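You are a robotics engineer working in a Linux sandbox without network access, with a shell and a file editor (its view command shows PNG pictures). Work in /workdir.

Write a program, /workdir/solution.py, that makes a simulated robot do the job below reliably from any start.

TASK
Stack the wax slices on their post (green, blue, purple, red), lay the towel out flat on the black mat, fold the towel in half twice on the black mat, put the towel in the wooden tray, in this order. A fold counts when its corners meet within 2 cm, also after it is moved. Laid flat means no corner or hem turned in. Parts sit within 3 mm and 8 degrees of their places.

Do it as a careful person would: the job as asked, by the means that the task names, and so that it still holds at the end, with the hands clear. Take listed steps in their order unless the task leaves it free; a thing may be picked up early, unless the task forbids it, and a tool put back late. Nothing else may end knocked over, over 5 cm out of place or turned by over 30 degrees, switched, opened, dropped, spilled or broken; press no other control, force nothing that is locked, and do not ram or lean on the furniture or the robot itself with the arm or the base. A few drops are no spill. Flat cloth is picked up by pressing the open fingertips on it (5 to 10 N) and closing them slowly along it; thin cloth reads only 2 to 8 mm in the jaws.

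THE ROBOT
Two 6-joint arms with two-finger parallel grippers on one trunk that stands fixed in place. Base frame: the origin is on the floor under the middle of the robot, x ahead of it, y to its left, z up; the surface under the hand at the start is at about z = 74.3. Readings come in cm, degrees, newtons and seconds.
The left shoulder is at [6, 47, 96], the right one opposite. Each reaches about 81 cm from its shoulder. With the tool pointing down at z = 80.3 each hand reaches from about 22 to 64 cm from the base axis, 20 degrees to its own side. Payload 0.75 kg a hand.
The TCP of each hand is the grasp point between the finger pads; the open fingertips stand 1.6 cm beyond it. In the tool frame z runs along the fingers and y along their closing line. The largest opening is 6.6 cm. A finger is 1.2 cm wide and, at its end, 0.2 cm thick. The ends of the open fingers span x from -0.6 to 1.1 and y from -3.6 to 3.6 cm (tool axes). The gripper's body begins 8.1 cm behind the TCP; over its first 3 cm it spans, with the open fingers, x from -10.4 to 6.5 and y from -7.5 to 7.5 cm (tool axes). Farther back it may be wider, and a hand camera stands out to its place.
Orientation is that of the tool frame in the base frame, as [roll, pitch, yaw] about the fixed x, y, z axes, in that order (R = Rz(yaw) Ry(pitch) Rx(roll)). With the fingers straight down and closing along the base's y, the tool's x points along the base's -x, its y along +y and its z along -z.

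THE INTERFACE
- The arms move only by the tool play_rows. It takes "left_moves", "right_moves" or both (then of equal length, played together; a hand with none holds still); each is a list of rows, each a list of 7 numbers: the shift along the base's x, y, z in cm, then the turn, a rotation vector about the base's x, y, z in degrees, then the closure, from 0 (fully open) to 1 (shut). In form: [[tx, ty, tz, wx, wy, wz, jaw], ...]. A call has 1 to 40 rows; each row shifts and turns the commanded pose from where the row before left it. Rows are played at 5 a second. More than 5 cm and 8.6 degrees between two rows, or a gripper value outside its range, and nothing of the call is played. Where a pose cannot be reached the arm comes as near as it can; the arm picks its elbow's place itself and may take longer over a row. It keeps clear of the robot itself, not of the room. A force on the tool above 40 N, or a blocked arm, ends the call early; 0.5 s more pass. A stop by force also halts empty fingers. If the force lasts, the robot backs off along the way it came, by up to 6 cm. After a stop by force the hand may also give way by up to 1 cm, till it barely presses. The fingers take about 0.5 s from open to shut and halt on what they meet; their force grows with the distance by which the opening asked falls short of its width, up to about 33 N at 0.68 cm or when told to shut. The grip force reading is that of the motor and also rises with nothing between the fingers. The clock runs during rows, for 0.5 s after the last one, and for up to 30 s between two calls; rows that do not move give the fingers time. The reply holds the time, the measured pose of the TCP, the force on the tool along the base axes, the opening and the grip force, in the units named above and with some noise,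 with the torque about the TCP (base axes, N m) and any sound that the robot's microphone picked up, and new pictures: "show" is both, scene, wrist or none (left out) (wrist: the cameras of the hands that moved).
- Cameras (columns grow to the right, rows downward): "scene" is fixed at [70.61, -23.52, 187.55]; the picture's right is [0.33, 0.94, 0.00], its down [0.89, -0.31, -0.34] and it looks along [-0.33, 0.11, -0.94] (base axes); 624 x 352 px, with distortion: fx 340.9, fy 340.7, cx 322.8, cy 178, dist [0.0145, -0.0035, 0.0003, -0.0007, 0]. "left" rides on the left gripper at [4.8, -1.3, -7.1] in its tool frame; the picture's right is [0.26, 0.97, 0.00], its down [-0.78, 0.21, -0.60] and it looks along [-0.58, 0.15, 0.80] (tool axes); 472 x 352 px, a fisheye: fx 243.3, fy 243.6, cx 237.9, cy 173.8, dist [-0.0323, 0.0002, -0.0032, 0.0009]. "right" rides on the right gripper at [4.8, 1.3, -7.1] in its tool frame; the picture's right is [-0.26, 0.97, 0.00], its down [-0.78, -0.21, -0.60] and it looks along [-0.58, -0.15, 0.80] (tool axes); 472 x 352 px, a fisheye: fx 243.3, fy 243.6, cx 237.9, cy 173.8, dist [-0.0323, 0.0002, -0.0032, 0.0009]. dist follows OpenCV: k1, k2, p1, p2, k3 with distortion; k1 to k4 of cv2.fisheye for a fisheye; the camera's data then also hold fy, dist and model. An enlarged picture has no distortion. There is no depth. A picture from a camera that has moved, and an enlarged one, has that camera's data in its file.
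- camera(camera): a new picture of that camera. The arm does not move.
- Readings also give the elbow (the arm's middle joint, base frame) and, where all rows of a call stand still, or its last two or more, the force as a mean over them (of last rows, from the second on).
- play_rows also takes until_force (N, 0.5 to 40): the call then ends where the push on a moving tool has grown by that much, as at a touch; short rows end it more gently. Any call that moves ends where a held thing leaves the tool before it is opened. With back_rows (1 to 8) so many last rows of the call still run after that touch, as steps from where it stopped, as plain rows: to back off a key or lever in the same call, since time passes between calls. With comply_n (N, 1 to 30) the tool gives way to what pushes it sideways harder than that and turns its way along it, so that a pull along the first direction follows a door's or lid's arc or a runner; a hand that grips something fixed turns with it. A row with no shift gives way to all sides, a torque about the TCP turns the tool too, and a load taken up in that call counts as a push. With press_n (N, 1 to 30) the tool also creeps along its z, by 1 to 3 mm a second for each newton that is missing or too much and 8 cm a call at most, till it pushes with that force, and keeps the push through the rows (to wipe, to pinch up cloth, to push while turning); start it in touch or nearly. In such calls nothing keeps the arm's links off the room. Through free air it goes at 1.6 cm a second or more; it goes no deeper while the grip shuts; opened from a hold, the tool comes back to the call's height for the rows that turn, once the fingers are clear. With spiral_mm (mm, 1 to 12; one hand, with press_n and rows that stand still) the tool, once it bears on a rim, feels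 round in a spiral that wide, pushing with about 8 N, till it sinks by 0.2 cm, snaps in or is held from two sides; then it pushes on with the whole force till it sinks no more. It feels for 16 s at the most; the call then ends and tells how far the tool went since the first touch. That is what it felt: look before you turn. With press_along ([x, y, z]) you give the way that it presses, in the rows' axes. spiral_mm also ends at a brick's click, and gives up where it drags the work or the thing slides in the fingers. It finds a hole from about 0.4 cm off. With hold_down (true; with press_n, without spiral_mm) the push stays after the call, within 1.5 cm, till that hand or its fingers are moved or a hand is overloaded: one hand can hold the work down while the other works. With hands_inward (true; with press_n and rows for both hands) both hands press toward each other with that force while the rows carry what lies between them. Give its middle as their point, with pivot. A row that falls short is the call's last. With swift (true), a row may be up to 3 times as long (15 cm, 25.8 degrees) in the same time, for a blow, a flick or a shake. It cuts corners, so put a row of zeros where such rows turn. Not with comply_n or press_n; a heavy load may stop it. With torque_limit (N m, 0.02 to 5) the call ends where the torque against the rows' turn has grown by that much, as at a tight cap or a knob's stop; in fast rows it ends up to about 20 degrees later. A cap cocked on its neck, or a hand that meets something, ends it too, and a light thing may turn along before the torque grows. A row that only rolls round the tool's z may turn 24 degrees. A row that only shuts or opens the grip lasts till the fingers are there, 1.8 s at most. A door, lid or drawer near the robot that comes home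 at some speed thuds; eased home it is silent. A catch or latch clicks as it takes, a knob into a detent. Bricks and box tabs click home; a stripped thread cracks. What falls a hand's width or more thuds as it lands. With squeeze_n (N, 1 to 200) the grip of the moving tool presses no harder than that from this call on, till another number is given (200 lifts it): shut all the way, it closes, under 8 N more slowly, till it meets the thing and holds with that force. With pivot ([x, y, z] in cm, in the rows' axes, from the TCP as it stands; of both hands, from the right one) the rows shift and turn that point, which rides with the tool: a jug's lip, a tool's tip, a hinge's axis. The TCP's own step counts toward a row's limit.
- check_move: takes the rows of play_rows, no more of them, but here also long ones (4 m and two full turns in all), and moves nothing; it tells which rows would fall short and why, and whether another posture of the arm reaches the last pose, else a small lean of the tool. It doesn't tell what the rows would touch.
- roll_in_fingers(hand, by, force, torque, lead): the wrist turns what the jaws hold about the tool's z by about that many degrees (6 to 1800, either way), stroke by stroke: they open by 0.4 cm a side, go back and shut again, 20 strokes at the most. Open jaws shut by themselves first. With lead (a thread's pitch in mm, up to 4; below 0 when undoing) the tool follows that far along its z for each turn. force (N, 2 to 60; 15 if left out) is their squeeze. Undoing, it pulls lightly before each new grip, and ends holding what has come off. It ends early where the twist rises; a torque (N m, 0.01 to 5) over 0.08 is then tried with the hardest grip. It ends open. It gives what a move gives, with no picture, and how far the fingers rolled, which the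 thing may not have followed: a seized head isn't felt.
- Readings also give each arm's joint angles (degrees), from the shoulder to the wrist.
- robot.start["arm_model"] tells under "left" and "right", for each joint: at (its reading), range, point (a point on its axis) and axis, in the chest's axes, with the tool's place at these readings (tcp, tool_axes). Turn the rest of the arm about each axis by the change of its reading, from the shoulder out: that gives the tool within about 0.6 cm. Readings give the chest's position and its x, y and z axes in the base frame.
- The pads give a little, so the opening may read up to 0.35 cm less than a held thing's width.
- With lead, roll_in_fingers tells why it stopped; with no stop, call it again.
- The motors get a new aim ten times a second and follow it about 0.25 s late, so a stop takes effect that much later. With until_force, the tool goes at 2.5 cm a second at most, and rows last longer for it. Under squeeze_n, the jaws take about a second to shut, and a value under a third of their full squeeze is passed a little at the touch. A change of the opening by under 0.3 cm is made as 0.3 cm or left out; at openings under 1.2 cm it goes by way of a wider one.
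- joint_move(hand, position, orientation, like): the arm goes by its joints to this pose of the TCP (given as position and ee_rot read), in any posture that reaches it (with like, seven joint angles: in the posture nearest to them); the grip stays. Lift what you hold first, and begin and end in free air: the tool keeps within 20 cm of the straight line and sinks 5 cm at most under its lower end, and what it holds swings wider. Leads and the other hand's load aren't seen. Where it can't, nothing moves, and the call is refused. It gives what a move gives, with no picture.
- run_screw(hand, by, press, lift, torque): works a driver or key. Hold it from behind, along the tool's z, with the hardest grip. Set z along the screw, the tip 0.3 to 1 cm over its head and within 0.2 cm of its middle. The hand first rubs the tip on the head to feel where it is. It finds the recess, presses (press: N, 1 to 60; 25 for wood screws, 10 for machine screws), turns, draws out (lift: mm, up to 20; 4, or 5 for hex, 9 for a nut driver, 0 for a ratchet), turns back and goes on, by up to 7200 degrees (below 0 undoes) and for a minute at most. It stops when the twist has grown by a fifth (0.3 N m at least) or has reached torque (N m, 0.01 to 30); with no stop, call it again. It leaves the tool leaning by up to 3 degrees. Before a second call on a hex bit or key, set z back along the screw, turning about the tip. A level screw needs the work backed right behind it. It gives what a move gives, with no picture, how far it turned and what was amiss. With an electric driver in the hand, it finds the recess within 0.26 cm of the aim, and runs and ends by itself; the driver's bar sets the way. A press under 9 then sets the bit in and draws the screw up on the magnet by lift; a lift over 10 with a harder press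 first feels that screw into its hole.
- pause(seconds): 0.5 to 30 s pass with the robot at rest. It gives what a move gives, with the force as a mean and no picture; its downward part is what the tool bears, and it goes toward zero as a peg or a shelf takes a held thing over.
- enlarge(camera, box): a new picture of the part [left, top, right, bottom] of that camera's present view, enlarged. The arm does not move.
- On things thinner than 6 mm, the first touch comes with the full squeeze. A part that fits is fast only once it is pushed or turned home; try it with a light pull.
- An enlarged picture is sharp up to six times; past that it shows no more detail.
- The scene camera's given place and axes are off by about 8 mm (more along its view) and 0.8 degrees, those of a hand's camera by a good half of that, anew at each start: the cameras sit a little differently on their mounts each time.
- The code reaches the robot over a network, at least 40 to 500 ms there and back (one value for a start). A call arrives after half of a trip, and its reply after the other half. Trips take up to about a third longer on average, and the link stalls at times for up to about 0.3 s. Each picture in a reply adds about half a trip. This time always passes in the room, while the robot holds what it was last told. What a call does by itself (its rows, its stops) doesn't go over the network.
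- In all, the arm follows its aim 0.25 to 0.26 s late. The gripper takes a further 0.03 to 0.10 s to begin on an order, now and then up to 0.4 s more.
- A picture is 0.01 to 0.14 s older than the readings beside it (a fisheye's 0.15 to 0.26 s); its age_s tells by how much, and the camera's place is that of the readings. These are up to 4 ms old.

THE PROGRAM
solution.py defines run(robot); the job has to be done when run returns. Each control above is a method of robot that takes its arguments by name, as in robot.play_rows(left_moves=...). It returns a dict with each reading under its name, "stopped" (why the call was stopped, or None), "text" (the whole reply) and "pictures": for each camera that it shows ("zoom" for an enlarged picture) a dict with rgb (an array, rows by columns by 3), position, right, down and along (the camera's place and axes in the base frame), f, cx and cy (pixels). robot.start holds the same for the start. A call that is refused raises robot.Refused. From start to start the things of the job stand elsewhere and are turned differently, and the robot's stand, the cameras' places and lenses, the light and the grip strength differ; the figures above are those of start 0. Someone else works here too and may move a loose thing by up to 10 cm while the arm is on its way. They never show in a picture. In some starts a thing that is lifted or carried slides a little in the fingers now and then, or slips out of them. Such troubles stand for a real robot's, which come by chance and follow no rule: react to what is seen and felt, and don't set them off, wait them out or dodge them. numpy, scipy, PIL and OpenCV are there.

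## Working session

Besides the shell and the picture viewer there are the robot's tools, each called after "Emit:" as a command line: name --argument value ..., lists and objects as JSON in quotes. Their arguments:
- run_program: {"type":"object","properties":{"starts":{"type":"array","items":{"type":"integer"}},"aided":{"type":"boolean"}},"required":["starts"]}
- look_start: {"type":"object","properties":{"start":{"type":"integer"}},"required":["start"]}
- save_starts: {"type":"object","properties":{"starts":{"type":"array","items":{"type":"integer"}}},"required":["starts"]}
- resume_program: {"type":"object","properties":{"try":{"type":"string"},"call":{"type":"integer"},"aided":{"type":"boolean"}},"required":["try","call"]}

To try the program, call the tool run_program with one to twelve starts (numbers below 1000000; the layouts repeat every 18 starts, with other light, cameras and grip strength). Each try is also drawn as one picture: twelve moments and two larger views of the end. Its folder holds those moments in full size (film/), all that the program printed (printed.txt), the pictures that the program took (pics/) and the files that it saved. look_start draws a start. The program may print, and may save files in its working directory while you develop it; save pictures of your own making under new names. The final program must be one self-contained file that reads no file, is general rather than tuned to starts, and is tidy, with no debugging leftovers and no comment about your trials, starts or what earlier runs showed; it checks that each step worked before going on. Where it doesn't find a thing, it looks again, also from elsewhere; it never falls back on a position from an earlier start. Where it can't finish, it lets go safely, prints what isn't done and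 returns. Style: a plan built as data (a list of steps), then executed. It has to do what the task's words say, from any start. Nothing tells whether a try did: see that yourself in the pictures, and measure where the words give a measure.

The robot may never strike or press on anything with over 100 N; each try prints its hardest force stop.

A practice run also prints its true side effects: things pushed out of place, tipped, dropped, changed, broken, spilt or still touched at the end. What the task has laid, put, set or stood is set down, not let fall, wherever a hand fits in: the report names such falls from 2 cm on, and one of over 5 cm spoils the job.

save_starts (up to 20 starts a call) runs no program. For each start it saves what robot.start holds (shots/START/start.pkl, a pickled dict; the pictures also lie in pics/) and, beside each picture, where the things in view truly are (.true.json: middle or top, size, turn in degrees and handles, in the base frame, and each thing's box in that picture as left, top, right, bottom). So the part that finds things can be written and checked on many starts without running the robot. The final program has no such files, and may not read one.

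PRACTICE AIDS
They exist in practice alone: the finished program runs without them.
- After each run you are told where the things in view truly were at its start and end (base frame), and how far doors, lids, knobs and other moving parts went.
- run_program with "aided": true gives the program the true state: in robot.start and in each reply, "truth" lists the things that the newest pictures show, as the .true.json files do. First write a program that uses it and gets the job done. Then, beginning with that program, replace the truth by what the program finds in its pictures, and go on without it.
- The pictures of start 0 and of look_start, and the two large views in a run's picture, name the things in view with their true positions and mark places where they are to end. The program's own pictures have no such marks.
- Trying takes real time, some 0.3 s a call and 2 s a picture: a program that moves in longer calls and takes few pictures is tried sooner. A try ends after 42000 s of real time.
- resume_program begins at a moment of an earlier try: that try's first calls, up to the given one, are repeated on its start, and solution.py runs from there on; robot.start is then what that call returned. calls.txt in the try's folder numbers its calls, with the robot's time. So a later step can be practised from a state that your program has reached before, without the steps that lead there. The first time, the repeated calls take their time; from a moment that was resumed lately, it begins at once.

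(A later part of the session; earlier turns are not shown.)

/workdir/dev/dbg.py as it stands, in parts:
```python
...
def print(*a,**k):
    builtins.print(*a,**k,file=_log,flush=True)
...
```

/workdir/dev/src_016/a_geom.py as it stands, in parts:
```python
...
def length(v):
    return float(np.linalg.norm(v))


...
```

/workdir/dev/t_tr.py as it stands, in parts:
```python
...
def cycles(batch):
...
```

Emit:
run_program --starts '[42,43,44,45,46,47,48,49,50,51,52,53]' --aided true

```text
start 42: the program ran to its end; ended at 977 s after 487 calls; force stops 0; side effects: tw towel is still touched; picture: runs/017_start42/film.png
truly, at the start (base frame, cm): stepped ring post middle [34.8, 27.1, 78.7], turned -86.0 degrees; wax ring slice middle [38.7, 43.4, 74.6], turned 118.0 degrees; wax ring slice middle [30.4, 45.9, 74.6], turned -50.0 degrees; wax ring slice middle [38.3, 37.3, 74.6], turned 42.0 degrees; wax ring slice middle [26.5, 22.1, 74.6], turned 29.0 degrees; towel middle [54.8, 32.9, 76.0], its own corners [[47.0, 42.4, 78.3], [47.1, 25.6, 79.6], [64.0, 23.7, 78.2], [63.8, 42.7, 74.7]], 38% lying open; black mat top [48.5, -5.0, 74.3], turned -90.0 degrees; wooden tray top [46.3, -43.2, 74.5], turned -86.0 degrees; washing tub middle [55.0, 32.9, 76.5], turned -88.0 degrees; red tape gun middle [44.9, 78.5, 76.9], turned 10.0 degrees
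truly, at the end (base frame, cm): stepped ring post middle [34.8, 27.1, 78.7], turned -86.0 degrees; wax ring slice middle [38.7, 43.4, 74.6], turned 118.0 degrees; wax ring slice middle [30.4, 45.9, 74.6], turned -50.0 degrees; wax ring slice middle [38.3, 37.3, 74.6], turned 42.0 degrees; wax ring slice middle [26.5, 22.1, 74.6], turned 29.0 degrees; towel middle [43.7, -7.0, 74.7], its own corners [[32.3, -22.2, 74.9], [54.7, -23.5, 76.8], [55.1, 8.8, 76.6], [30.1, 10.2, 74.6]], 97% lying open; black mat top [48.5, -5.0, 74.3], turned -90.0 degrees; wooden tray top [46.3, -43.7, 74.5], turned -86.0 degrees; wooden tray middle [46.3, -43.7, 75.2], turned -86.0 degrees; washing tub middle [55.0, 32.9, 76.5], turned -88.0 degrees

start 43: the program ran to its end; ended at 885 s after 512 calls; force stops 4, the hardest at 40 N; side effects: none; picture: runs/017_start43/film.png
truly, at the start (base frame, cm): stepped ring post middle [28.7, 19.0, 78.7], turned -78.0 degrees; wax ring slice middle [34.4, 41.5, 74.6], turned 149.0 degrees; wax ring slice middle [37.3, 30.6, 74.6], turned -170.0 degrees; wax ring slice middle [31.5, 33.7, 74.6], turned -9.0 degrees; wax ring slice middle [39.8, 22.0, 74.6], turned -68.0 degrees; towel middle [56.2, 27.8, 76.0], its own corners [[50.4, 38.6, 78.3], [47.3, 22.1, 79.6], [63.6, 17.0, 78.2], [66.9, 35.7, 74.7]], 38% lying open; black mat top [48.5, -10.0, 74.3], turned -90.0 degrees; wooden tray top [53.3, -49.6, 74.5], turned -71.0 degrees; washing tub middle [56.4, 27.8, 76.5], turned -99.0 degrees; red tape gun middle [44.9, 73.5, 76.9], turned 10.0 degrees
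truly, at the end (base frame, cm): stepped ring post middle [28.7, 19.0, 78.7], turned -78.0 degrees; wax ring slice middle [34.4, 41.5, 74.6], turned 149.0 degrees; wax ring slice middle [37.3, 30.6, 74.6], turned -170.0 degrees; wax ring slice middle [31.5, 33.7, 74.6], turned -9.0 degrees; wax ring slice middle [39.8, 22.0, 74.6], turned -68.0 degrees; towel middle [51.9, -50.9, 75.8], its own corners [[42.5, -44.9, 74.8], [43.1, -45.0, 75.4], [43.8, -43.7, 75.9], [43.2, -45.3, 77.2]], 28% lying open; black mat top [48.5, -10.0, 74.3], turned -90.0 degrees; wooden tray top [53.7, -50.7, 74.5], turned -71.0 degrees; red tape gun middle [44.9, 73.5, 76.9], turned 10.0 degrees; wooden tray middle [53.7, -50.7, 75.2], turned -71.0 degrees

start 44: the program ran to its end; ended at 908 s after 510 calls; force stops 3, the hardest at 40 N; side effects: none; picture: runs/017_start44/film.png
truly, at the start (base frame, cm): stepped ring post middle [34.1, 28.8, 78.7], turned -85.0 degrees; wax ring slice middle [28.9, 42.5, 74.6], turned 179.0 degrees; wax ring slice middle [38.4, 51.4, 74.6], turned 84.0 degrees; wax ring slice middle [34.7, 40.7, 74.6], turned -142.0 degrees; wax ring slice middle [30.6, 50.2, 74.6], turned 107.0 degrees; towel middle [54.2, 36.4, 76.0], its own corners [[45.7, 45.3, 78.3], [47.1, 28.6, 79.6], [64.2, 28.0, 78.2], [62.4, 46.9, 74.7]], 38% lying open; black mat top [48.5, 0.0, 74.3], turned -90.0 degrees; wooden tray top [43.8, -38.3, 74.5], turned -90.0 degrees; washing tub middle [54.4, 36.4, 76.5], turned -83.0 degrees
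truly, at the end (base frame, cm): stepped ring post middle [34.1, 28.8, 78.7], turned -85.0 degrees; wax ring slice middle [28.9, 42.5, 74.6], turned 179.0 degrees; wax ring slice middle [38.4, 51.4, 74.6], turned 84.0 degrees; wax ring slice middle [34.7, 40.7, 74.6], turned -142.0 degrees; wax ring slice middle [30.6, 50.2, 74.6], turned 107.0 degrees; towel middle [36.0, -2.6, 75.0], its own corners [[30.0, 16.0, 75.9], [29.5, 15.5, 75.0], [30.2, -20.6, 74.6], [28.8, -19.1, 74.9]], 54% lying open; black mat top [48.5, 0.0, 74.3], turned -90.0 degrees; wooden tray top [43.9, -39.3, 74.5], turned -90.0 degrees; wooden tray middle [43.9, -39.3, 75.2], turned -90.0 degrees; red tape gun middle [44.9, 83.5, 76.9], turned 10.0 degrees; washing tub middle [54.3, 37.1, 76.5], turned -82.0 degrees

start 45: the program ran to its end; ended at 943 s after 475 calls; force stops 1, the hardest at 40 N; side effects: none; picture: runs/017_start45/film.png
truly, at the start (base frame, cm): stepped ring post middle [30.8, 18.9, 78.7], turned -132.0 degrees; wax ring slice middle [38.1, 30.1, 74.6], turned -156.0 degrees; wax ring slice middle [30.9, 28.8, 74.6], turned 58.0 degrees; wax ring slice middle [34.5, 39.4, 74.6], turned 14.0 degrees; wax ring slice middle [27.7, 34.8, 74.6], turned 117.0 degrees; towel middle [55.3, 30.0, 76.0], its own corners [[49.2, 40.7, 78.3], [46.4, 24.2, 79.6], [62.8, 19.4, 78.2], [65.8, 38.1, 74.7]], 38% lying open; black mat top [48.5, -10.0, 74.3], turned -90.0 degrees; wooden tray top [46.7, -50.5, 74.5], turned -104.0 degrees; washing tub middle [55.5, 30.0, 76.5], turned -98.0 degrees
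truly, at the end (base frame, cm): stepped ring post middle [30.8, 18.9, 78.7], turned -132.0 degrees; wax ring slice middle [38.1, 30.1, 74.6], turned -156.0 degrees; wax ring slice middle [30.9, 28.8, 74.6], turned 58.0 degrees; wax ring slice middle [34.5, 39.4, 74.6], turned 14.0 degrees; wax ring slice middle [27.7, 34.8, 74.6], turned 117.0 degrees; towel middle [43.6, -50.6, 75.8], its own corners [[38.3, -41.1, 75.2], [37.8, -42.3, 74.8], [37.5, -41.8, 77.3], [37.3, -41.2, 75.8]], 28% lying open; black mat top [48.5, -10.0, 74.3], turned -90.0 degrees; wooden tray top [46.6, -51.2, 74.5], turned -104.0 degrees; wooden tray middle [46.6, -51.2, 75.2], turned -104.0 degrees; red tape gun middle [44.9, 73.5, 76.9], turned 10.0 degrees

start 46: the program ran to its end; ended at 854 s after 441 calls; force stops 5, the hardest at 48 N; side effects: none; picture: runs/017_start46/film.png
truly, at the start (base frame, cm): stepped ring post middle [29.3, 25.4, 78.7], turned -85.0 degrees; wax ring slice middle [38.6, 33.2, 74.6], turned 136.0 degrees; wax ring slice middle [34.9, 17.5, 74.6], turned -54.0 degrees; wax ring slice middle [29.0, 41.6, 74.6], turned 6.0 degrees; wax ring slice middle [29.2, 33.3, 74.6], turned -96.0 degrees; towel middle [55.5, 30.4, 76.0], its own corners [[51.7, 42.1, 78.3], [45.6, 26.5, 79.6], [60.7, 18.5, 78.2], [67.4, 36.2, 74.7]], 38% lying open; black mat top [48.5, -10.0, 74.3], turned -90.0 degrees; wooden tray top [40.3, -49.1, 74.5], turned -82.0 degrees; washing tub middle [55.6, 30.3, 76.5], turned -109.0 degrees; red tape gun middle [44.9, 73.5, 76.9], turned 10.0 degrees
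truly, at the end (base frame, cm): stepped ring post middle [29.3, 25.4, 78.7], turned -85.0 degrees; wax ring slice middle [38.6, 33.2, 74.6], turned 136.0 degrees; wax ring slice middle [34.9, 17.5, 74.6], turned -54.0 degrees; wax ring slice middle [29.0, 41.6, 74.6], turned 6.0 degrees; wax ring slice middle [29.2, 33.3, 74.6], turned -96.0 degrees; towel middle [43.4, -9.0, 74.6], its own corners [[28.8, 9.5, 75.1], [56.1, 9.3, 75.0], [57.6, -26.5, 74.8], [29.7, -26.5, 74.8]], 100% lying open; black mat top [48.5, -10.0, 74.3], turned -90.0 degrees; wooden tray top [40.5, -50.0, 74.5], turned -83.0 degrees; wooden tray middle [40.5, -50.0, 75.2], turned -83.0 degrees; red tape gun middle [44.9, 73.5, 76.9], turned 10.0 degrees

start 47: the program ran to its end; ended at 1006 s after 522 calls; force stops 1, the hardest at 40 N; side effects: none; picture: runs/017_start47/film.png
truly, at the start (base frame, cm): stepped ring post middle [45.0, 28.4, 78.7], turned -83.0 degrees; wax ring slice middle [49.3, 47.6, 74.6], turned 131.0 degrees; wax ring slice middle [41.1, 38.4, 74.6], turned 164.0 degrees; wax ring slice middle [38.9, 48.8, 74.6], turned 139.0 degrees; wax ring slice middle [46.8, 40.9, 74.6], turned -125.0 degrees; towel middle [67.8, 37.3, 76.0], its own corners [[59.1, 45.9, 78.3], [60.8, 29.3, 79.6], [77.9, 29.1, 78.2], [75.7, 47.9, 74.7]], 38% lying open; black mat top [58.5, 0.0, 74.3], turned -90.0 degrees; wooden tray top [56.5, -41.0, 74.5], turned -77.0 degrees; washing tub middle [68.0, 37.3, 76.5], turned -82.0 degrees
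truly, at the end (base frame, cm): stepped ring post middle [45.0, 28.4, 78.7], turned -83.0 degrees; wax ring slice middle [49.3, 47.6, 74.6], turned 131.0 degrees; wax ring slice middle [41.1, 38.4, 74.6], turned 164.0 degrees; wax ring slice middle [38.9, 48.8, 74.6], turned 139.0 degrees; wax ring slice middle [46.8, 40.9, 74.6], turned -125.0 degrees; towel middle [53.7, -3.0, 74.6], its own corners [[68.6, 13.5, 74.6], [40.6, 15.8, 74.6], [40.4, -19.9, 74.6], [66.3, -20.3, 74.6]], 98% lying open; black mat top [58.5, 0.0, 74.3], turned -90.0 degrees; wooden tray top [56.7, -41.6, 74.5], turned -77.0 degrees; wooden tray middle [56.7, -41.6, 75.2], turned -77.0 degrees; red tape gun middle [54.9, 83.5, 76.9], turned 10.0 degrees

start 48: the program ran to its end; ended at 935 s after 487 calls; force stops 1, the hardest at 40 N; side effects: none; picture: runs/017_start48/film.png
truly, at the start (base frame, cm): stepped ring post middle [36.3, 28.0, 78.7], turned -175.0 degrees; wax ring slice middle [27.2, 33.0, 74.6], turned -53.0 degrees; wax ring slice middle [35.0, 47.9, 74.6], turned 92.0 degrees; wax ring slice middle [39.7, 42.5, 74.6], turned 22.0 degrees; wax ring slice middle [32.7, 37.5, 74.6], turned -105.0 degrees; towel middle [57.5, 39.6, 76.0], its own corners [[49.4, 48.9, 78.3], [50.0, 32.2, 79.6], [66.9, 30.7, 78.2], [66.2, 49.6, 74.7]], 37% lying open; black mat top [48.5, 0.0, 74.3], turned -90.0 degrees; wooden tray top [49.8, -36.2, 74.5], turned -94.0 degrees; washing tub middle [57.7, 39.6, 76.5], turned -86.0 degrees
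truly, at the end (base frame, cm): stepped ring post middle [36.3, 28.0, 78.7], turned -175.0 degrees; wax ring slice middle [27.2, 33.0, 74.6], turned -53.0 degrees; wax ring slice middle [35.0, 47.9, 74.6], turned 92.0 degrees; wax ring slice middle [39.7, 42.5, 74.6], turned 22.0 degrees; wax ring slice middle [32.7, 37.5, 74.6], turned -105.0 degrees; towel middle [37.1, -3.0, 75.0], its own corners [[30.9, 15.3, 75.1], [31.9, 15.3, 74.7], [30.5, -20.7, 74.6], [29.5, -18.8, 74.9]], 51% lying open; black mat top [48.5, 0.0, 74.3], turned -90.0 degrees; wooden tray top [49.8, -37.4, 74.5], turned -95.0 degrees; wooden tray middle [49.8, -37.4, 75.2], turned -95.0 degrees; washing tub middle [57.6, 39.7, 76.5], turned -86.0 degrees

start 49: the program ran to its end; ended at 902 s after 525 calls; force stops 5, the hardest at 52 N; side effects: none; picture: runs/017_start49/film.png
truly, at the start (base frame, cm): stepped ring post middle [32.4, 34.6, 78.7], turned -72.0 degrees; wax ring slice middle [27.8, 25.7, 74.6], turned 138.0 degrees; wax ring slice middle [40.7, 46.0, 74.6], turned 146.0 degrees; wax ring slice middle [41.9, 52.5, 74.6], turned -12.0 degrees; wax ring slice middle [26.1, 51.6, 74.6], turned -177.0 degrees; towel middle [60.7, 38.4, 76.0], its own corners [[57.9, 50.4, 78.3], [50.5, 35.3, 79.6], [64.9, 26.1, 78.2], [73.0, 43.2, 74.7]], 38% lying open; black mat top [48.5, 0.0, 74.3], turned -90.0 degrees; wooden tray top [42.2, -40.5, 74.5], turned -115.0 degrees; washing tub middle [60.8, 38.3, 76.5], turned -114.0 degrees
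truly, at the end (base frame, cm): stepped ring post middle [32.4, 34.6, 78.7], turned -72.0 degrees; wax ring slice middle [27.8, 25.7, 74.6], turned 138.0 degrees; wax ring slice middle [40.7, 46.0, 74.6], turned 146.0 degrees; wax ring slice middle [41.9, 52.5, 74.6], turned -12.0 degrees; wax ring slice middle [26.1, 51.6, 74.6], turned -177.0 degrees; towel middle [41.7, -37.5, 75.7], its own corners [[40.1, -26.3, 76.7], [39.2, -26.3, 75.4], [38.8, -27.6, 75.3], [38.2, -28.4, 74.8]], 27% lying open; black mat top [48.5, 0.0, 74.3], turned -90.0 degrees; wooden tray top [44.9, -39.0, 74.5], turned -123.0 degrees; wooden tray middle [44.9, -39.0, 75.2], turned -123.0 degrees; red tape gun middle [44.9, 83.5, 76.9], turned 10.0 degrees

start 50: the program ran to its end; ended at 987 s after 516 calls; force stops 2, the hardest at 49 N; side effects: none; picture: runs/017_start50/film.png
truly, at the start (base frame, cm): stepped ring post middle [30.1, 27.6, 78.7], turned -84.0 degrees; wax ring slice middle [36.7, 51.0, 74.6], turned 111.0 degrees; wax ring slice middle [32.5, 42.2, 74.6], turned -163.0 degrees; wax ring slice middle [28.0, 36.2, 74.6], turned -120.0 degrees; wax ring slice middle [40.9, 40.5, 74.6], turned 52.0 degrees; towel middle [61.8, 37.5, 76.0], its own corners [[52.5, 45.5, 78.3], [55.4, 29.0, 79.6], [72.5, 30.1, 78.2], [69.0, 48.7, 74.7]], 38% lying open; black mat top [48.5, 0.0, 74.3], turned -90.0 degrees; wooden tray top [39.5, -39.7, 74.5], turned -97.0 degrees; washing tub middle [62.0, 37.5, 76.5], turned -78.0 degrees
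truly, at the end (base frame, cm): stepped ring post middle [30.1, 27.6, 78.7], turned -84.0 degrees; wax ring slice middle [36.7, 51.0, 74.6], turned 111.0 degrees; wax ring slice middle [32.5, 42.2, 74.6], turned -163.0 degrees; wax ring slice middle [28.0, 36.2, 74.6], turned -120.0 degrees; wax ring slice middle [40.9, 40.5, 74.6], turned 52.0 degrees; towel middle [43.5, -1.2, 74.6], its own corners [[57.6, -19.7, 74.9], [30.1, -19.0, 74.6], [29.9, 16.5, 75.1], [57.1, 15.6, 75.9]], 100% lying open; black mat top [48.5, 0.0, 74.3], turned -90.0 degrees; wooden tray top [39.5, -40.0, 74.5], turned -97.0 degrees; wooden tray middle [39.5, -40.0, 75.2], turned -97.0 degrees; red tape gun middle [44.9, 83.5, 76.9], turned 10.0 degrees

start 51: the program ran to its end; ended at 843 s after 466 calls; force stops 0; side effects: none; picture: runs/017_start51/film.png
truly, at the start (base frame, cm): stepped ring post middle [35.1, 34.9, 78.7], turned -65.0 degrees; wax ring slice middle [43.6, 48.1, 74.6], turned 179.0 degrees; wax ring slice middle [26.7, 52.5, 74.6], turned 118.0 degrees; wax ring slice middle [36.7, 44.1, 74.6], turned -74.0 degrees; wax ring slice middle [33.7, 52.2, 74.6], turned 143.0 degrees; towel middle [59.0, 37.6, 76.0], its own corners [[52.7, 48.1, 78.3], [50.3, 31.5, 79.6], [66.8, 27.1, 78.2], [69.3, 45.9, 74.7]], 37% lying open; black mat top [48.5, 0.0, 74.3], turned -90.0 degrees; wooden tray top [49.9, -40.8, 74.5], turned -81.0 degrees; washing tub middle [59.2, 37.5, 76.5], turned -96.0 degrees
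truly, at the end (base frame, cm): stepped ring post middle [35.1, 34.9, 78.7], turned -65.0 degrees; wax ring slice middle [43.6, 48.1, 74.6], turned 179.0 degrees; wax ring slice middle [26.7, 52.5, 74.6], turned 118.0 degrees; wax ring slice middle [36.7, 44.1, 74.6], turned -74.0 degrees; wax ring slice middle [33.7, 52.2, 74.6], turned 143.0 degrees; towel middle [47.2, -43.4, 75.8], its own corners [[39.1, -36.5, 75.3], [39.3, -36.7, 74.8], [39.8, -36.6, 76.7], [37.5, -36.5, 75.9]], 28% lying open; black mat top [48.5, 0.0, 74.3], turned -90.0 degrees; wooden tray top [50.2, -42.2, 74.5], turned -80.0 degrees; wooden tray middle [50.2, -42.2, 75.2], turned -80.0 degrees; red tape gun middle [44.9, 83.5, 76.9], turned 10.0 degrees

start 52: the program ran to its end; ended at 877 s after 425 calls; force stops 2, the hardest at 41 N; side effects: none; picture: runs/017_start52/film.png
truly, at the start (base frame, cm): stepped ring post middle [35.2, 14.2, 78.7], turned -106.0 degrees; wax ring slice middle [30.7, 31.7, 74.6], turned 166.0 degrees; wax ring slice middle [37.5, 30.2, 74.6], turned -95.0 degrees; wax ring slice middle [36.8, 23.6, 74.6], turned 153.0 degrees; wax ring slice middle [29.4, 23.0, 74.6], turned -16.0 degrees; towel middle [62.5, 21.3, 76.0], its own corners [[54.7, 30.8, 78.3], [54.8, 14.1, 79.6], [71.7, 12.2, 78.2], [71.5, 31.1, 74.7]], 38% lying open; black mat top [48.5, -15.0, 74.3], turned -90.0 degrees; wooden tray top [41.0, -54.2, 74.5], turned -84.0 degrees; washing tub middle [62.7, 21.3, 76.5], turned -88.0 degrees
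truly, at the end (base frame, cm): stepped ring post middle [35.2, 14.2, 78.7], turned -106.0 degrees; wax ring slice middle [30.7, 31.7, 74.6], turned 166.0 degrees; wax ring slice middle [37.5, 30.2, 74.6], turned -95.0 degrees; wax ring slice middle [36.8, 23.6, 74.6], turned 153.0 degrees; wax ring slice middle [29.4, 23.0, 74.6], turned -16.0 degrees; towel middle [36.6, -13.3, 75.0], its own corners [[31.0, 5.4, 74.6], [32.5, 5.0, 74.6], [29.8, -31.0, 74.7], [28.0, -29.5, 74.7]], 51% lying open; black mat top [48.5, -15.0, 74.3], turned -90.0 degrees; wooden tray top [41.0, -54.2, 74.5], turned -84.0 degrees; wooden tray middle [41.0, -54.2, 75.2], turned -84.0 degrees; red tape gun middle [44.9, 68.5, 76.9], turned 10.0 degrees
truly, parts that move: white carton right bottom flap turns from 90 (shut) to 0 (open) degrees: -0 at the start, -0 to -0 on the way, -0 at the end; white carton back bottom flap turns from 90 (shut) to 0 (open) degrees: 0 at the start, 0 to 0 on the way, 0 at the end; white carton right wall turns from 90 (shut) to 0 (open) degrees: 2 at the start, 2 to 2 on the way, 2 at the end; white carton back wall turns from 90 (shut) to 0 (open) degrees: 178 at the start, 178 to 178 on the way, 178 at the end

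start 53: the program ran to its end; ended at 1011 s after 522 calls; force stops 0; side effects: none; picture: runs/017_start53/film.png
truly, at the start (base frame, cm): stepped ring post middle [32.5, 19.4, 78.7], turned -94.0 degrees; wax ring slice middle [38.4, 30.3, 74.6], turned -107.0 degrees; wax ring slice middle [29.6, 42.2, 74.6], turned -106.0 degrees; wax ring slice middle [32.3, 26.9, 74.6], turned -93.0 degrees; wax ring slice middle [31.4, 33.5, 74.6], turned 43.0 degrees; towel middle [60.5, 28.3, 76.0], its own corners [[52.1, 37.2, 78.3], [53.3, 20.5, 79.6], [70.3, 19.8, 78.2], [68.8, 38.6, 74.7]], 38% lying open; black mat top [48.5, -10.0, 74.3], turned -90.0 degrees; wooden tray top [46.2, -49.3, 74.5], turned -79.0 degrees; washing tub middle [60.7, 28.3, 76.5], turned -84.0 degrees
truly, at the end (base frame, cm): stepped ring post middle [32.5, 19.4, 78.7], turned -94.0 degrees; wax ring slice middle [38.4, 30.3, 74.6], turned -107.0 degrees; wax ring slice middle [29.6, 42.2, 74.6], turned -106.0 degrees; wax ring slice middle [32.3, 26.9, 74.6], turned -93.0 degrees; wax ring slice middle [31.4, 33.5, 74.6], turned 43.0 degrees; towel middle [46.3, -50.4, 75.8], its own corners [[39.8, -42.7, 74.8], [38.4, -43.8, 74.8], [37.8, -42.1, 75.1], [37.9, -44.4, 76.7]], 28% lying open; black mat top [48.5, -10.0, 74.3], turned -90.0 degrees; wooden tray top [46.6, -50.4, 74.5], turned -79.0 degrees; wooden tray middle [46.6, -50.4, 75.2], turned -79.0 degrees; red tape gun middle [44.9, 73.5, 76.9], turned 10.0 degrees
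```

```bash
cd /workdir/dev && cat > t_c.py <<'E'
from t_tr import *
f=lambda v,n=2:' '.join('%4.1f'%x for x in v[:n])
mx=lambda c:max(length((p-q)[:2]) for p in c for q in c)
print('        f1: B-A, C-D | slant | f2: B-A, C-A, D-A max | tray: B-A, C-A, D-A max')
R={}
for c in sorted(cycles(sys.argv[1]),key=lambda c:c['var'][3] if c['var'] else 0):
    if ('f1','end') not in c: continue
    v=c['var'][3] if c['var'] else ''
    e=c['f1','end']; s=f"{c['s']} {v:>3} {f(e[1]-e[0])}, {f(e[2]-e[3])}"; R.setdefault('f1',[]).append(np.r_[(e[1]-e[0])[:2],(e[2]-e[3])[:2]])
    for st in('f2','tr'):
        if (st,'end') in c: e=c[st,'end']; s+=' | '+', '.join(f(e[i]-e[0]) for i in(1,2,3))+'  [%.1f]'%mx(e); R.setdefault(st,[]).append((e-e[0])[1:,:2].ravel())
    if ('tr','end') in c: R.setdefault('d'+v,[]).append(R['tr'][-1]-R['f2'][-1])
    print(s)
for k,v in R.items(): print(k,len(v),np.median(v,0),np.std(v,0))
E
python3 -W ignore t_c.py 17; for s in 43 44 45 46 47 48 49 50 52; do awk -v s=$s '/^STEP/{st=$2$3$4$5} /exceed|over 40|force stop|above 40|stopped.*force/{print s,st,substr($0,1,330)}' ../runs/017_start$s/log.txt; done | cut -c1-260 | head -40
```

```text
        f1: B-A, C-D | slant | f2: B-A, C-A, D-A max | tray: B-A, C-A, D-A max
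42 -25 -0.3  0.3, -1.4  1.7 |  0.1  0.6,  0.4  1.8,  1.6  1.3  [2.1] | -0.1  0.5,  0.0  1.9,  0.6  1.2  [1.9]
43 -25 -0.4  0.5, -1.1  1.9 | -0.3  1.1,  1.5  1.8,  2.5  0.6  [2.8] | -0.6  0.7,  0.6  2.6,  1.3  2.5  [2.8]
44 -25 -0.6 -0.2, -0.7  1.0 | -0.3 -0.4, -0.6  0.8,  0.6  0.1  [1.4] | -0.1  0.1, -0.2  1.5,  0.4  0.5  [1.5]
44 -25 -0.3  0.0, -1.0  1.3
44 -25  0.5  0.5, -1.4  1.5
45 -25  0.6  0.5, -1.5  1.6 |  1.1  1.9,  1.5  2.7,  2.8  2.1  [3.5] |  0.6  1.7,  1.0  2.3,  1.9  2.1  [2.8]
46 -25  0.0  0.1, -1.5  1.3 |  0.4  0.8,  0.1  1.4,  1.3  1.2  [1.8] |  0.3  0.9,  0.1  2.3,  0.8  2.0  [2.3]
47 -25 -0.4  0.7, -1.4  2.1 | -0.4  0.4, -2.2 -0.7, -0.7 -0.5  [2.3] | -0.2  0.8, -1.8  0.2, -0.6  0.0  [1.8]
48 -25 -0.4 -0.1, -0.3  1.9 | -0.5 -0.7,  0.2  0.6, -0.1 -0.3  [1.5] | -0.6 -0.8, -0.1  0.3, -0.9 -0.8  [1.4]
48 -25 -1.0  0.0, -1.0  1.9
49 -25 -0.2  0.0, -1.9  1.0 |  0.1 -0.7,  0.2  2.6,  1.1  1.1  [3.3] | -0.1 -0.6,  1.3  2.8,  1.2  1.2  [3.7]
50 -25  0.7  0.4, -2.0  2.0 |  1.4  0.6, -1.6  0.2, -0.6  0.2  [3.0] |  1.5  0.8, -1.3  1.3, -1.1  1.0  [2.8]
51 -25  0.0  0.3, -1.9  1.5 | -0.1  0.4, -0.1  1.9,  1.3  1.2  [1.9] | -0.1  0.7, -0.2  2.7,  0.8  1.9  [2.7]
51 -25  0.0  0.1, -1.5  2.0 | -0.1  0.2, -1.5  0.9,  1.3  0.4  [2.8] | -0.2  0.2, -1.8  0.2,  0.5  0.1  [2.3]
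53 -25  0.0 -0.3, -1.0  1.4 |  0.2 -0.5, -0.5  1.4,  0.6  0.9  [2.0] |  0.2  0.0, -1.1  1.7, -0.5  1.3  [2.1]
42   0  0.7  0.5, -1.6  1.9 |  0.9  1.4,  1.1  0.9,  2.7  1.6  [3.1] |  0.3  1.4,  0.6  1.3,  1.3  1.5  [2.0]
43   0 -0.5 -0.4, -2.2  1.8 | -0.4  0.2,  0.5  1.7,  2.6  0.2  [3.0] | -0.1  0.3,  0.4  1.9,  2.8  1.2  [3.0]
43   0  0.6  0.2,  0.3  1.2 |  0.5 -0.4,  1.2  0.7,  0.5 -0.4  [1.4] |  0.6 -0.1,  1.3  1.2,  0.7 -0.4  [1.8]
44   0  0.9  0.2, -0.6  1.8 |  0.9  0.5, -0.3  0.7, -0.1 -0.2  [1.2] |  0.5  0.1, -0.6  0.4, -1.0 -0.6  [1.7]
45   0 -1.2 -0.3, -1.4  1.9 | -0.6 -0.5, -0.5  0.9,  0.3  0.2  [1.4] | -0.5 -0.2,  0.0  1.2, -0.1  0.0  [1.5]
45   0  0.1  0.1, -0.7  1.5 |  0.8  1.5, -0.2  1.1,  0.4  0.6  [1.7] |  0.5  1.2, -0.5  1.1, -0.3  0.5  [1.3]
46   0  1.0  0.4, -1.5  1.3 |  0.9  0.1,  0.7  3.1,  1.3  1.7  [3.2] |  0.7  0.2, -0.3  3.0,  0.4  1.4  [3.0]
47   0 -2.3  0.0, -6.3  0.0
47   0 -1.9  0.3, -1.2  1.3 | -1.8 -0.6, -1.3  0.8, -0.8  0.7  [1.9] | -1.6 -0.6, -1.6  0.7, -1.2 -0.2  [1.7]
48   0  0.1  0.3, -0.3  2.2 |  0.3  0.0,  0.6  1.2, -0.1 -0.4  [1.7] |  0.4  0.0,  0.9  1.2,  0.1 -0.5  [1.9]
49   0 -0.9 -0.3, -2.2  0.8 | -0.8 -0.6,  0.4  1.9,  2.3  0.7  [3.4] | -0.5  0.1,  1.7  1.3,  1.9 -0.3  [2.5]
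49   0  0.3  0.0, -1.9  1.6 |  0.4  0.8,  0.2  1.9,  1.6  2.1  [2.6] |  0.6  0.8,  1.0  2.1,  1.9  2.1  [2.8]
50   0 -1.7  0.1, -2.3  2.2 | -1.6  0.4, -2.8  2.8,  0.7  3.4  [4.0] | -1.7  0.4, -2.9  2.6,  0.0  2.9  [3.9]
51   0  1.1  0.6, -0.7  2.0 |  1.4 -0.2, -0.3  0.3, -0.1 -0.7  [1.8] |  1.1 -0.1, -0.5  0.2, -0.8 -0.8  [2.0]
52   0 -1.0 -0.1, -1.1  1.8 | -1.1  0.0, -1.2 -0.1, -0.5 -0.3  [1.2]
52   0 -0.2  0.5, -0.9  1.6 |  0.0  0.6,  0.7  1.6,  2.1  1.2  [2.4]
52   0 -1.5  0.4, -1.8  1.5
53   0  1.0  0.8,  0.0  1.9 |  1.2  1.5, -0.8  1.2, -1.4  0.2  [2.9] |  1.4  1.8, -0.6  1.5, -1.2  0.1  [3.1]
53   0 -1.9 -0.6, -1.2  1.1 | -1.6 -1.2, -2.1  0.8, -1.7 -1.4  [2.2] | -1.4 -1.1, -2.0  0.6, -1.9 -1.7  [2.5]
f1 34 [-0.2   0.15 -1.4   1.6 ] [0.89 0.33 1.05 0.45]
f2 29 [ 0.1  0.2 -0.1  1.2  0.6  0.6] [0.86 0.76 1.09 0.86 1.22 0.99]
tr 27 [-0.1  0.2 -0.2  1.3  0.4  0.5] [0.78 0.7  1.12 0.85 1.14 1.15]
d-25 12 [-0.1   0.1  -0.2   0.5  -0.65  0.4 ] [0.2  0.27 0.53 0.57 0.42 0.61]
d0 15 [ 0.1  0.1 -0.1 -0.  -0.4 -0.1] [0.27 0.25 0.53 0.29 0.5  0.44]
43 laythetowelout   #58 t=104.4 rt=711 l n=15 at [ 30.97   5.65 110.82] f=-81 l=21 err [-0.19 -5.75  1.49 -1.02 -0.59 -1.22] F [-5.   4.6 -5.6] op 0.23 gf 33.3 {'until_force': 6} ["stopped in row 10 (right hand): the force on the tool changed by as much as was
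43 laythetowelout   #58 t=104.4 rt=711 r n=15 at [ 31.47 -26.18 111.14] f=82 l=18 err [ 0.53  5.56  1.9  -1.57  0.3   1.94] F [-4.2  1.1 -2. ] op 0.25 gf 33.5 {'until_force': 6} ["stopped in row 10 (right hand): the force on the tool changed by as much as was 
43 laythetowelout   #74 t=137.6 rt=910 l n=14 at [ 30.64   6.71 110.87] f=-81 l=22 err [-0.49 -4.71  1.61 -1.98  0.83 -1.76] F [-5.1  3.9 -5.3] op 0.23 gf 33.1 {'until_force': 6} ["stopped in row 11 (right hand): the force on the tool changed by as much as was
43 laythetowelout   #74 t=137.6 rt=910 r n=14 at [ 31.39 -26.85 111.33] f=81 l=23 err [0.38 4.82 1.98 3.17 0.05 1.17] F [-5.4  0.9 -4.5] op 0.25 gf 32.6 {'until_force': 6} ["stopped in row 11 (right hand): the force on the tool changed by as much as was asked;
43 laythetowelout   #87 t=164.3 rt=1028 l n=7 at [30.56  6.57 74.9 ] f=-140 l=5 err [-0.4   0.06  0.72  0.16  0.26 -0.03] F [ 2.4 -4.3  2.5] op 0.23 gf 33.2 {'press_n': 8, 'press_along': [0, 0, -1], 'squeeze_n': 30} ['stopped in row 7 (right hand): the force o
43 laythetowelout   #87 t=164.3 rt=1028 r n=7 at [ 31.78 -25.13  74.86] f=-227 l=3 err [-0.85 -0.77  0.68 -1.    1.26  0.05] F [-1.2  0.2  7.2] op 0.3 gf 32.8 {'press_n': 8, 'press_along': [0, 0, -1], 'squeeze_n': 30} ['stopped in row 7 (right hand): the force
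43 laythetowelout   #90 t=171.8 rt=1072 l n=12 at [ 30.57   6.59 109.92] f=-81 l=20 err [-0.61 -4.84  0.55  0.45 -0.62 -1.33] F [-4.5  3.3 -4.7] op 0.23 gf 33.4 {'until_force': 6} ["stopped in row 9 (right hand): the force on the tool changed by as much as was
43 laythetowelout   #90 t=171.8 rt=1072 r n=12 at [ 31.14 -27.   109.72] f=81 l=20 err [ 0.14  4.68  0.46 -0.01 -0.58  1.37] F [-4.3  0.7 -3.7] op 0.25 gf 33.2 {'until_force': 6} ["stopped in row 9 (right hand): the force on the tool changed by as much as was 
43 laythetowelout   #103 t=198.1 rt=1191 l n=7 at [30.85  4.23 74.96] f=-138 l=5 err [-0.57 -0.02  0.79 -0.03  0.02 -0.27] F [ 4.  -7.1  1.4] op 0.25 gf 32.9 {'press_n': 8, 'press_along': [0, 0, -1], 'squeeze_n': 30} ['stopped in row 7 (right hand): the force 
43 laythetowelout   #103 t=198.1 rt=1191 r n=7 at [ 30.43 -28.06  74.88] f=-224 l=3 err [-0.97 -1.14  0.69 -1.1   1.48 -0.26] F [-0.2  0.   7.7] op 0.25 gf 33.1 {'press_n': 8, 'press_along': [0, 0, -1], 'squeeze_n': 30} ['stopped in row 7 (right hand): the for
43 laythetowelout   #106 t=205.6 rt=1244 l n=11 at [ 30.43   6.77 110.07] f=-81 l=20 err [-0.76 -4.67  0.7   0.38 -0.74 -1.19] F [-4.4  4.2 -5. ] op 0.23 gf 32.5 {'until_force': 6} ["stopped in row 8 (right hand): the force on the tool changed by as much as wa
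43 laythetowelout   #106 t=205.6 rt=1244 r n=11 at [ 30.97 -27.22 110.01] f=82 l=20 err [-0.03  4.45  0.73  0.61 -0.5   1.53] F [-2.5  1.6 -1.9] op 0.23 gf 33.1 {'until_force': 6} ["stopped in row 8 (right hand): the force on the tool changed by as much as was
43 laythetowelout   #239 t=425.0 rt=2721 l n=14 at [ 30.53   6.91 110.74] f=-82 l=22 err [-0.6  -4.51  1.49 -2.12  0.98 -2.14] F [-5.   3.4 -5. ] op 0.23 gf 33.0 {'until_force': 6} ["stopped in row 11 (right hand): the force on the tool changed by as much as w
43 laythetowelout   #239 t=425.0 rt=2721 r n=14 at [ 31.31 -26.93 110.38] f=82 l=22 err [ 0.29  4.73  1.07  2.45 -1.04  1.76] F [-2.1  1.3 -2.5] op 0.28 gf 33.1 {'until_force': 6} ["stopped in row 11 (right hand): the force on the tool changed by as much as wa
43 laythetowelout   #252 t=451.7 rt=2865 l n=7 at [31.9   5.94 74.87] f=-140 l=5 err [-0.2   0.12  0.69  0.11 -0.09 -0.08] F [ 3.6 -5.1  1.7] op 0.25 gf 32.9 {'press_n': 8, 'press_along': [0, 0, -1], 'squeeze_n': 30} ['stopped in row 7 (right hand): the force 
43 laythetowelout   #252 t=451.7 rt=2865 r n=7 at [ 30.26 -26.34  74.87] f=-224 l=4 err [-0.87 -1.03  0.69 -0.92  1.2   0.24] F [-1.4 -0.4  8.7] op 0.25 gf 32.7 {'press_n': 8, 'press_along': [0, 0, -1], 'squeeze_n': 30} ['stopped in row 7 (right hand): the for
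43 laythetowelout   #255 t=459.1 rt=2930 l n=11 at [ 30.56   6.88 110.14] f=-81 l=20 err [-0.63 -4.56  0.77  0.58 -0.68 -1.09] F [-5.   3.7 -5.5] op 0.25 gf 33.0 {'until_force': 6} ["stopped in row 8 (right hand): the force on the tool changed by as much as wa
43 laythetowelout   #255 t=459.1 rt=2930 r n=11 at [ 31.1  -27.11 109.97] f=81 l=20 err [ 0.1   4.55  0.69  0.51 -0.49  1.43] F [-2.9  1.4 -1.9] op 0.23 gf 33.5 {'until_force': 6} ["stopped in row 8 (right hand): the force on the tool changed by as much as was
43 laythetowelout   #271 t=493.6 rt=3112 l n=12 at [ 30.62   6.73 110.01] f=-81 l=20 err [-0.56 -4.7   0.64  0.44 -0.91 -0.91] F [-6.   4.3 -5.9] op 0.23 gf 33.3 {'until_force': 6} ["stopped in row 9 (right hand): the force on the tool changed by as much as wa
43 laythetowelout   #271 t=493.6 rt=3112 r n=12 at [ 31.26 -27.11 109.9 ] f=81 l=20 err [ 0.27  4.57  0.64  0.04 -0.79  0.61] F [-4.5 -0.8 -3.8] op 0.25 gf 33.0 {'until_force': 6} ["stopped in row 9 (right hand): the force on the tool changed by as much as was
43 laythetowelout   #403 t=709.7 rt=4400 l n=14 at [ 30.62   7.03 110.72] f=-82 l=22 err [-0.51 -4.4   1.47 -1.98  1.22 -2.42] F [-4.8  3.8 -6.6] op 0.23 gf 33.5 {'until_force': 6} ["stopped in row 12 (left hand): the force on the tool changed by as much as wa
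43 laythetowelout   #403 t=709.7 rt=4400 r n=14 at [ 31.34 -27.1  110.61] f=82 l=22 err [ 0.33  4.56  1.3   2.13 -1.08  1.73] F [-3.3  0.3 -3. ] op 0.25 gf 32.9 {'until_force': 6} ["stopped in row 12 (left hand): the force on the tool changed by as much as was
43 laythetowelout   #416 t=736.2 rt=4524 l n=7 at [31.38  6.03 74.89] f=-140 l=5 err [-0.3   0.27  0.7   0.43 -0.02  0.01] F [ 3.  -4.2  2.5] op 0.21 gf 33.6 {'press_n': 8, 'press_along': [0, 0, -1], 'squeeze_n': 30} ['stopped in row 7 (right hand): the force 
43 laythetowelout   #416 t=736.2 rt=4524 r n=7 at [ 30.14 -26.54  74.87] f=-224 l=4 err [-0.76 -0.85  0.69 -0.99  0.7   0.21] F [-0.6  1.1  7.4] op 0.25 gf 32.6 {'press_n': 8, 'press_along': [0, 0, -1], 'squeeze_n': 30} ['stopped in row 7 (right hand): the for
43 laythetowelout   #419 t=743.6 rt=4572 l n=11 at [ 30.6    7.04 110.16] f=-81 l=20 err [-0.57 -4.4   0.8   0.1  -0.82 -1.09] F [-4.8  3.7 -4.7] op 0.21 gf 33.1 {'until_force': 6} ["stopped in row 9 (right hand): the force on the tool changed by as much as wa
43 laythetowelout   #419 t=743.6 rt=4572 r n=11 at [ 31.2  -27.32 109.98] f=82 l=20 err [ 0.19  4.34  0.7   0.34 -0.35  1.76] F [-2.   0.9 -2.9] op 0.23 gf 33.2 {'until_force': 6} ["stopped in row 9 (right hand): the force on the tool changed by as much as was
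44 laythetowelout   #58 t=103.3 rt=636 l n=14 at [ 31.52  15.47 110.74] f=-81 l=21 err [-0.16 -3.72  1.42 -1.3  -0.83 -1.17] F [-4.3  2.7 -5.5] op 0.2 gf 31.7 {'until_force': 6} ["stopped in row 13 (right hand): the force on the tool changed by as much as was 
44 laythetowelout   #58 t=103.3 rt=636 r n=14 at [ 31.57 -20.22 111.05] f=82 l=23 err [-0.17  3.71  1.72  2.95  0.46  1.83] F [-3.3 -1.2 -4.1] op 0.23 gf 32.5 {'until_force': 6} ["stopped in row 13 (right hand): the force on the tool changed by as much as was 
44 laythetowelout   #155 t=254.2 rt=1448 r n=2 at [ 38.43 -45.84  75.97] f=63 l=1 err [ 0.31 -0.23  1.78 -0.4  -0.99 -0.61] F [-1.3  0.3  6.9] op 3.8 gf 0.1  ['stopped in row 2 (right hand): the force on the tool passed its limit at 40 N (the readings are from
44 laythetowelout   #174 t=298.2 rt=1908 l n=23 at [ 31.09  13.24 111.28] f=-83 l=22 err [-0.6  -5.96  1.91 -2.25  3.8  -2.91] F [-5.1  2.2 -6.5] op 0.23 gf 31.4 {'until_force': 6} ["stopped in row 19 (right hand): the force on the tool changed by as much as w
44 laythetowelout   #174 t=298.2 rt=1908 r n=23 at [ 31.66 -19.01 109.63] f=81 l=21 err [-0.11  4.94  0.32  1.29 -0.4   1.41] F [-3.8  0.9 -3.6] op 0.4 gf 31.7 {'until_force': 6} ["stopped in row 19 (right hand): the force on the tool changed by as much as was
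44 laythetowelout   #190 t=333.2 rt=2164 l n=21 at [ 31.32  10.38 110.75] f=-81 l=21 err [-0.36 -8.85  1.41 -0.87 -0.95 -1.01] F [-6.1  5.3 -6.6] op 0.23 gf 31.6 {'until_force': 6} ["stopped in row 10 (left hand): the force on the tool changed by as much as wa
44 laythetowelout   #190 t=333.2 rt=2164 r n=21 at [ 31.53 -15.52 109.66] f=81 l=20 err [-0.29  8.51  0.37  0.4  -0.83  1.22] F [-2.2 -1.2 -3.3] op 0.23 gf 32.3 {'until_force': 6} ["stopped in row 10 (left hand): the force on the tool changed by as much as was
44 laythetowelout   #218 t=391.4 rt=2631 l n=13 at [ 31.54  14.47 111.24] f=-82 l=23 err [-0.15 -4.73  1.89 -3.06  0.47 -1.74] F [-4.2  2.9 -5.4] op 0.2 gf 32.2 {'until_force': 6} ["stopped in row 10 (right hand): the force on the tool changed by as much as wa
44 laythetowelout   #218 t=391.4 rt=2631 r n=13 at [ 31.52 -19.12 110.67] f=82 l=23 err [-0.24  4.84  1.35  2.81 -0.37  1.62] F [-2.   1.3 -1.6] op 0.26 gf 31.8 {'until_force': 6} ["stopped in row 10 (right hand): the force on the tool changed by as much as wa
44 laythetowelout   #234 t=425.9 rt=2851 l n=12 at [ 31.32  14.85 109.93] f=-82 l=20 err [-0.37 -4.34  0.62  0.4  -0.72 -1.62] F [-4.3  2.  -6. ] op 0.23 gf 31.9 {'until_force': 6} ["stopped in row 10 (left hand): the force on the tool changed by as much as wa
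44 laythetowelout   #234 t=425.9 rt=2851 r n=12 at [ 31.51 -19.61 109.88] f=81 l=20 err [-0.25  4.34  0.59  0.22 -0.7   1.45] F [-3.4 -2.9 -4.7] op 0.26 gf 31.9 {'until_force': 6} ["stopped in row 10 (left hand): the force on the tool changed by as much as was
44 putthetowelin   #310 t=546.3 rt=3548 r n=5 at [ 41.7 -45.9  76.5] f=2 l=30 err [-0.21  0.01 -1.24  0.42  1.05 -0.18] F [-1.7  1.1  2.2] op 3.6 gf 0.0  ['stopped in row 3 (right hand): the force on the tool passed its limit at 40 N (the readings are from aft
44 laythetowelout   #331 t=573.5 rt=3664 r n=3 at [ 38.58 -46.34  75.87] f=64 l=2 err [ 0.6  -0.21  1.67 -0.31 -1.6  -0.29] F [-1.6 -0.6  6.9] op 3.76 gf 0.0  ['stopped in row 3 (right hand): the force on the tool passed its limit at 40 N (the readings are fro
44 laythetowelout   #344 t=610.4 rt=3942 l n=21 at [ 31.52  15.69 111.13] f=-83 l=20 err [-0.18 -3.49  1.79 -0.22  4.78 -2.41] F [-4.8  1.4 -5.2] op 0.23 gf 31.8 {'until_force': 6} ["stopped in row 21 (right hand): the force on the tool changed by as much as w
```

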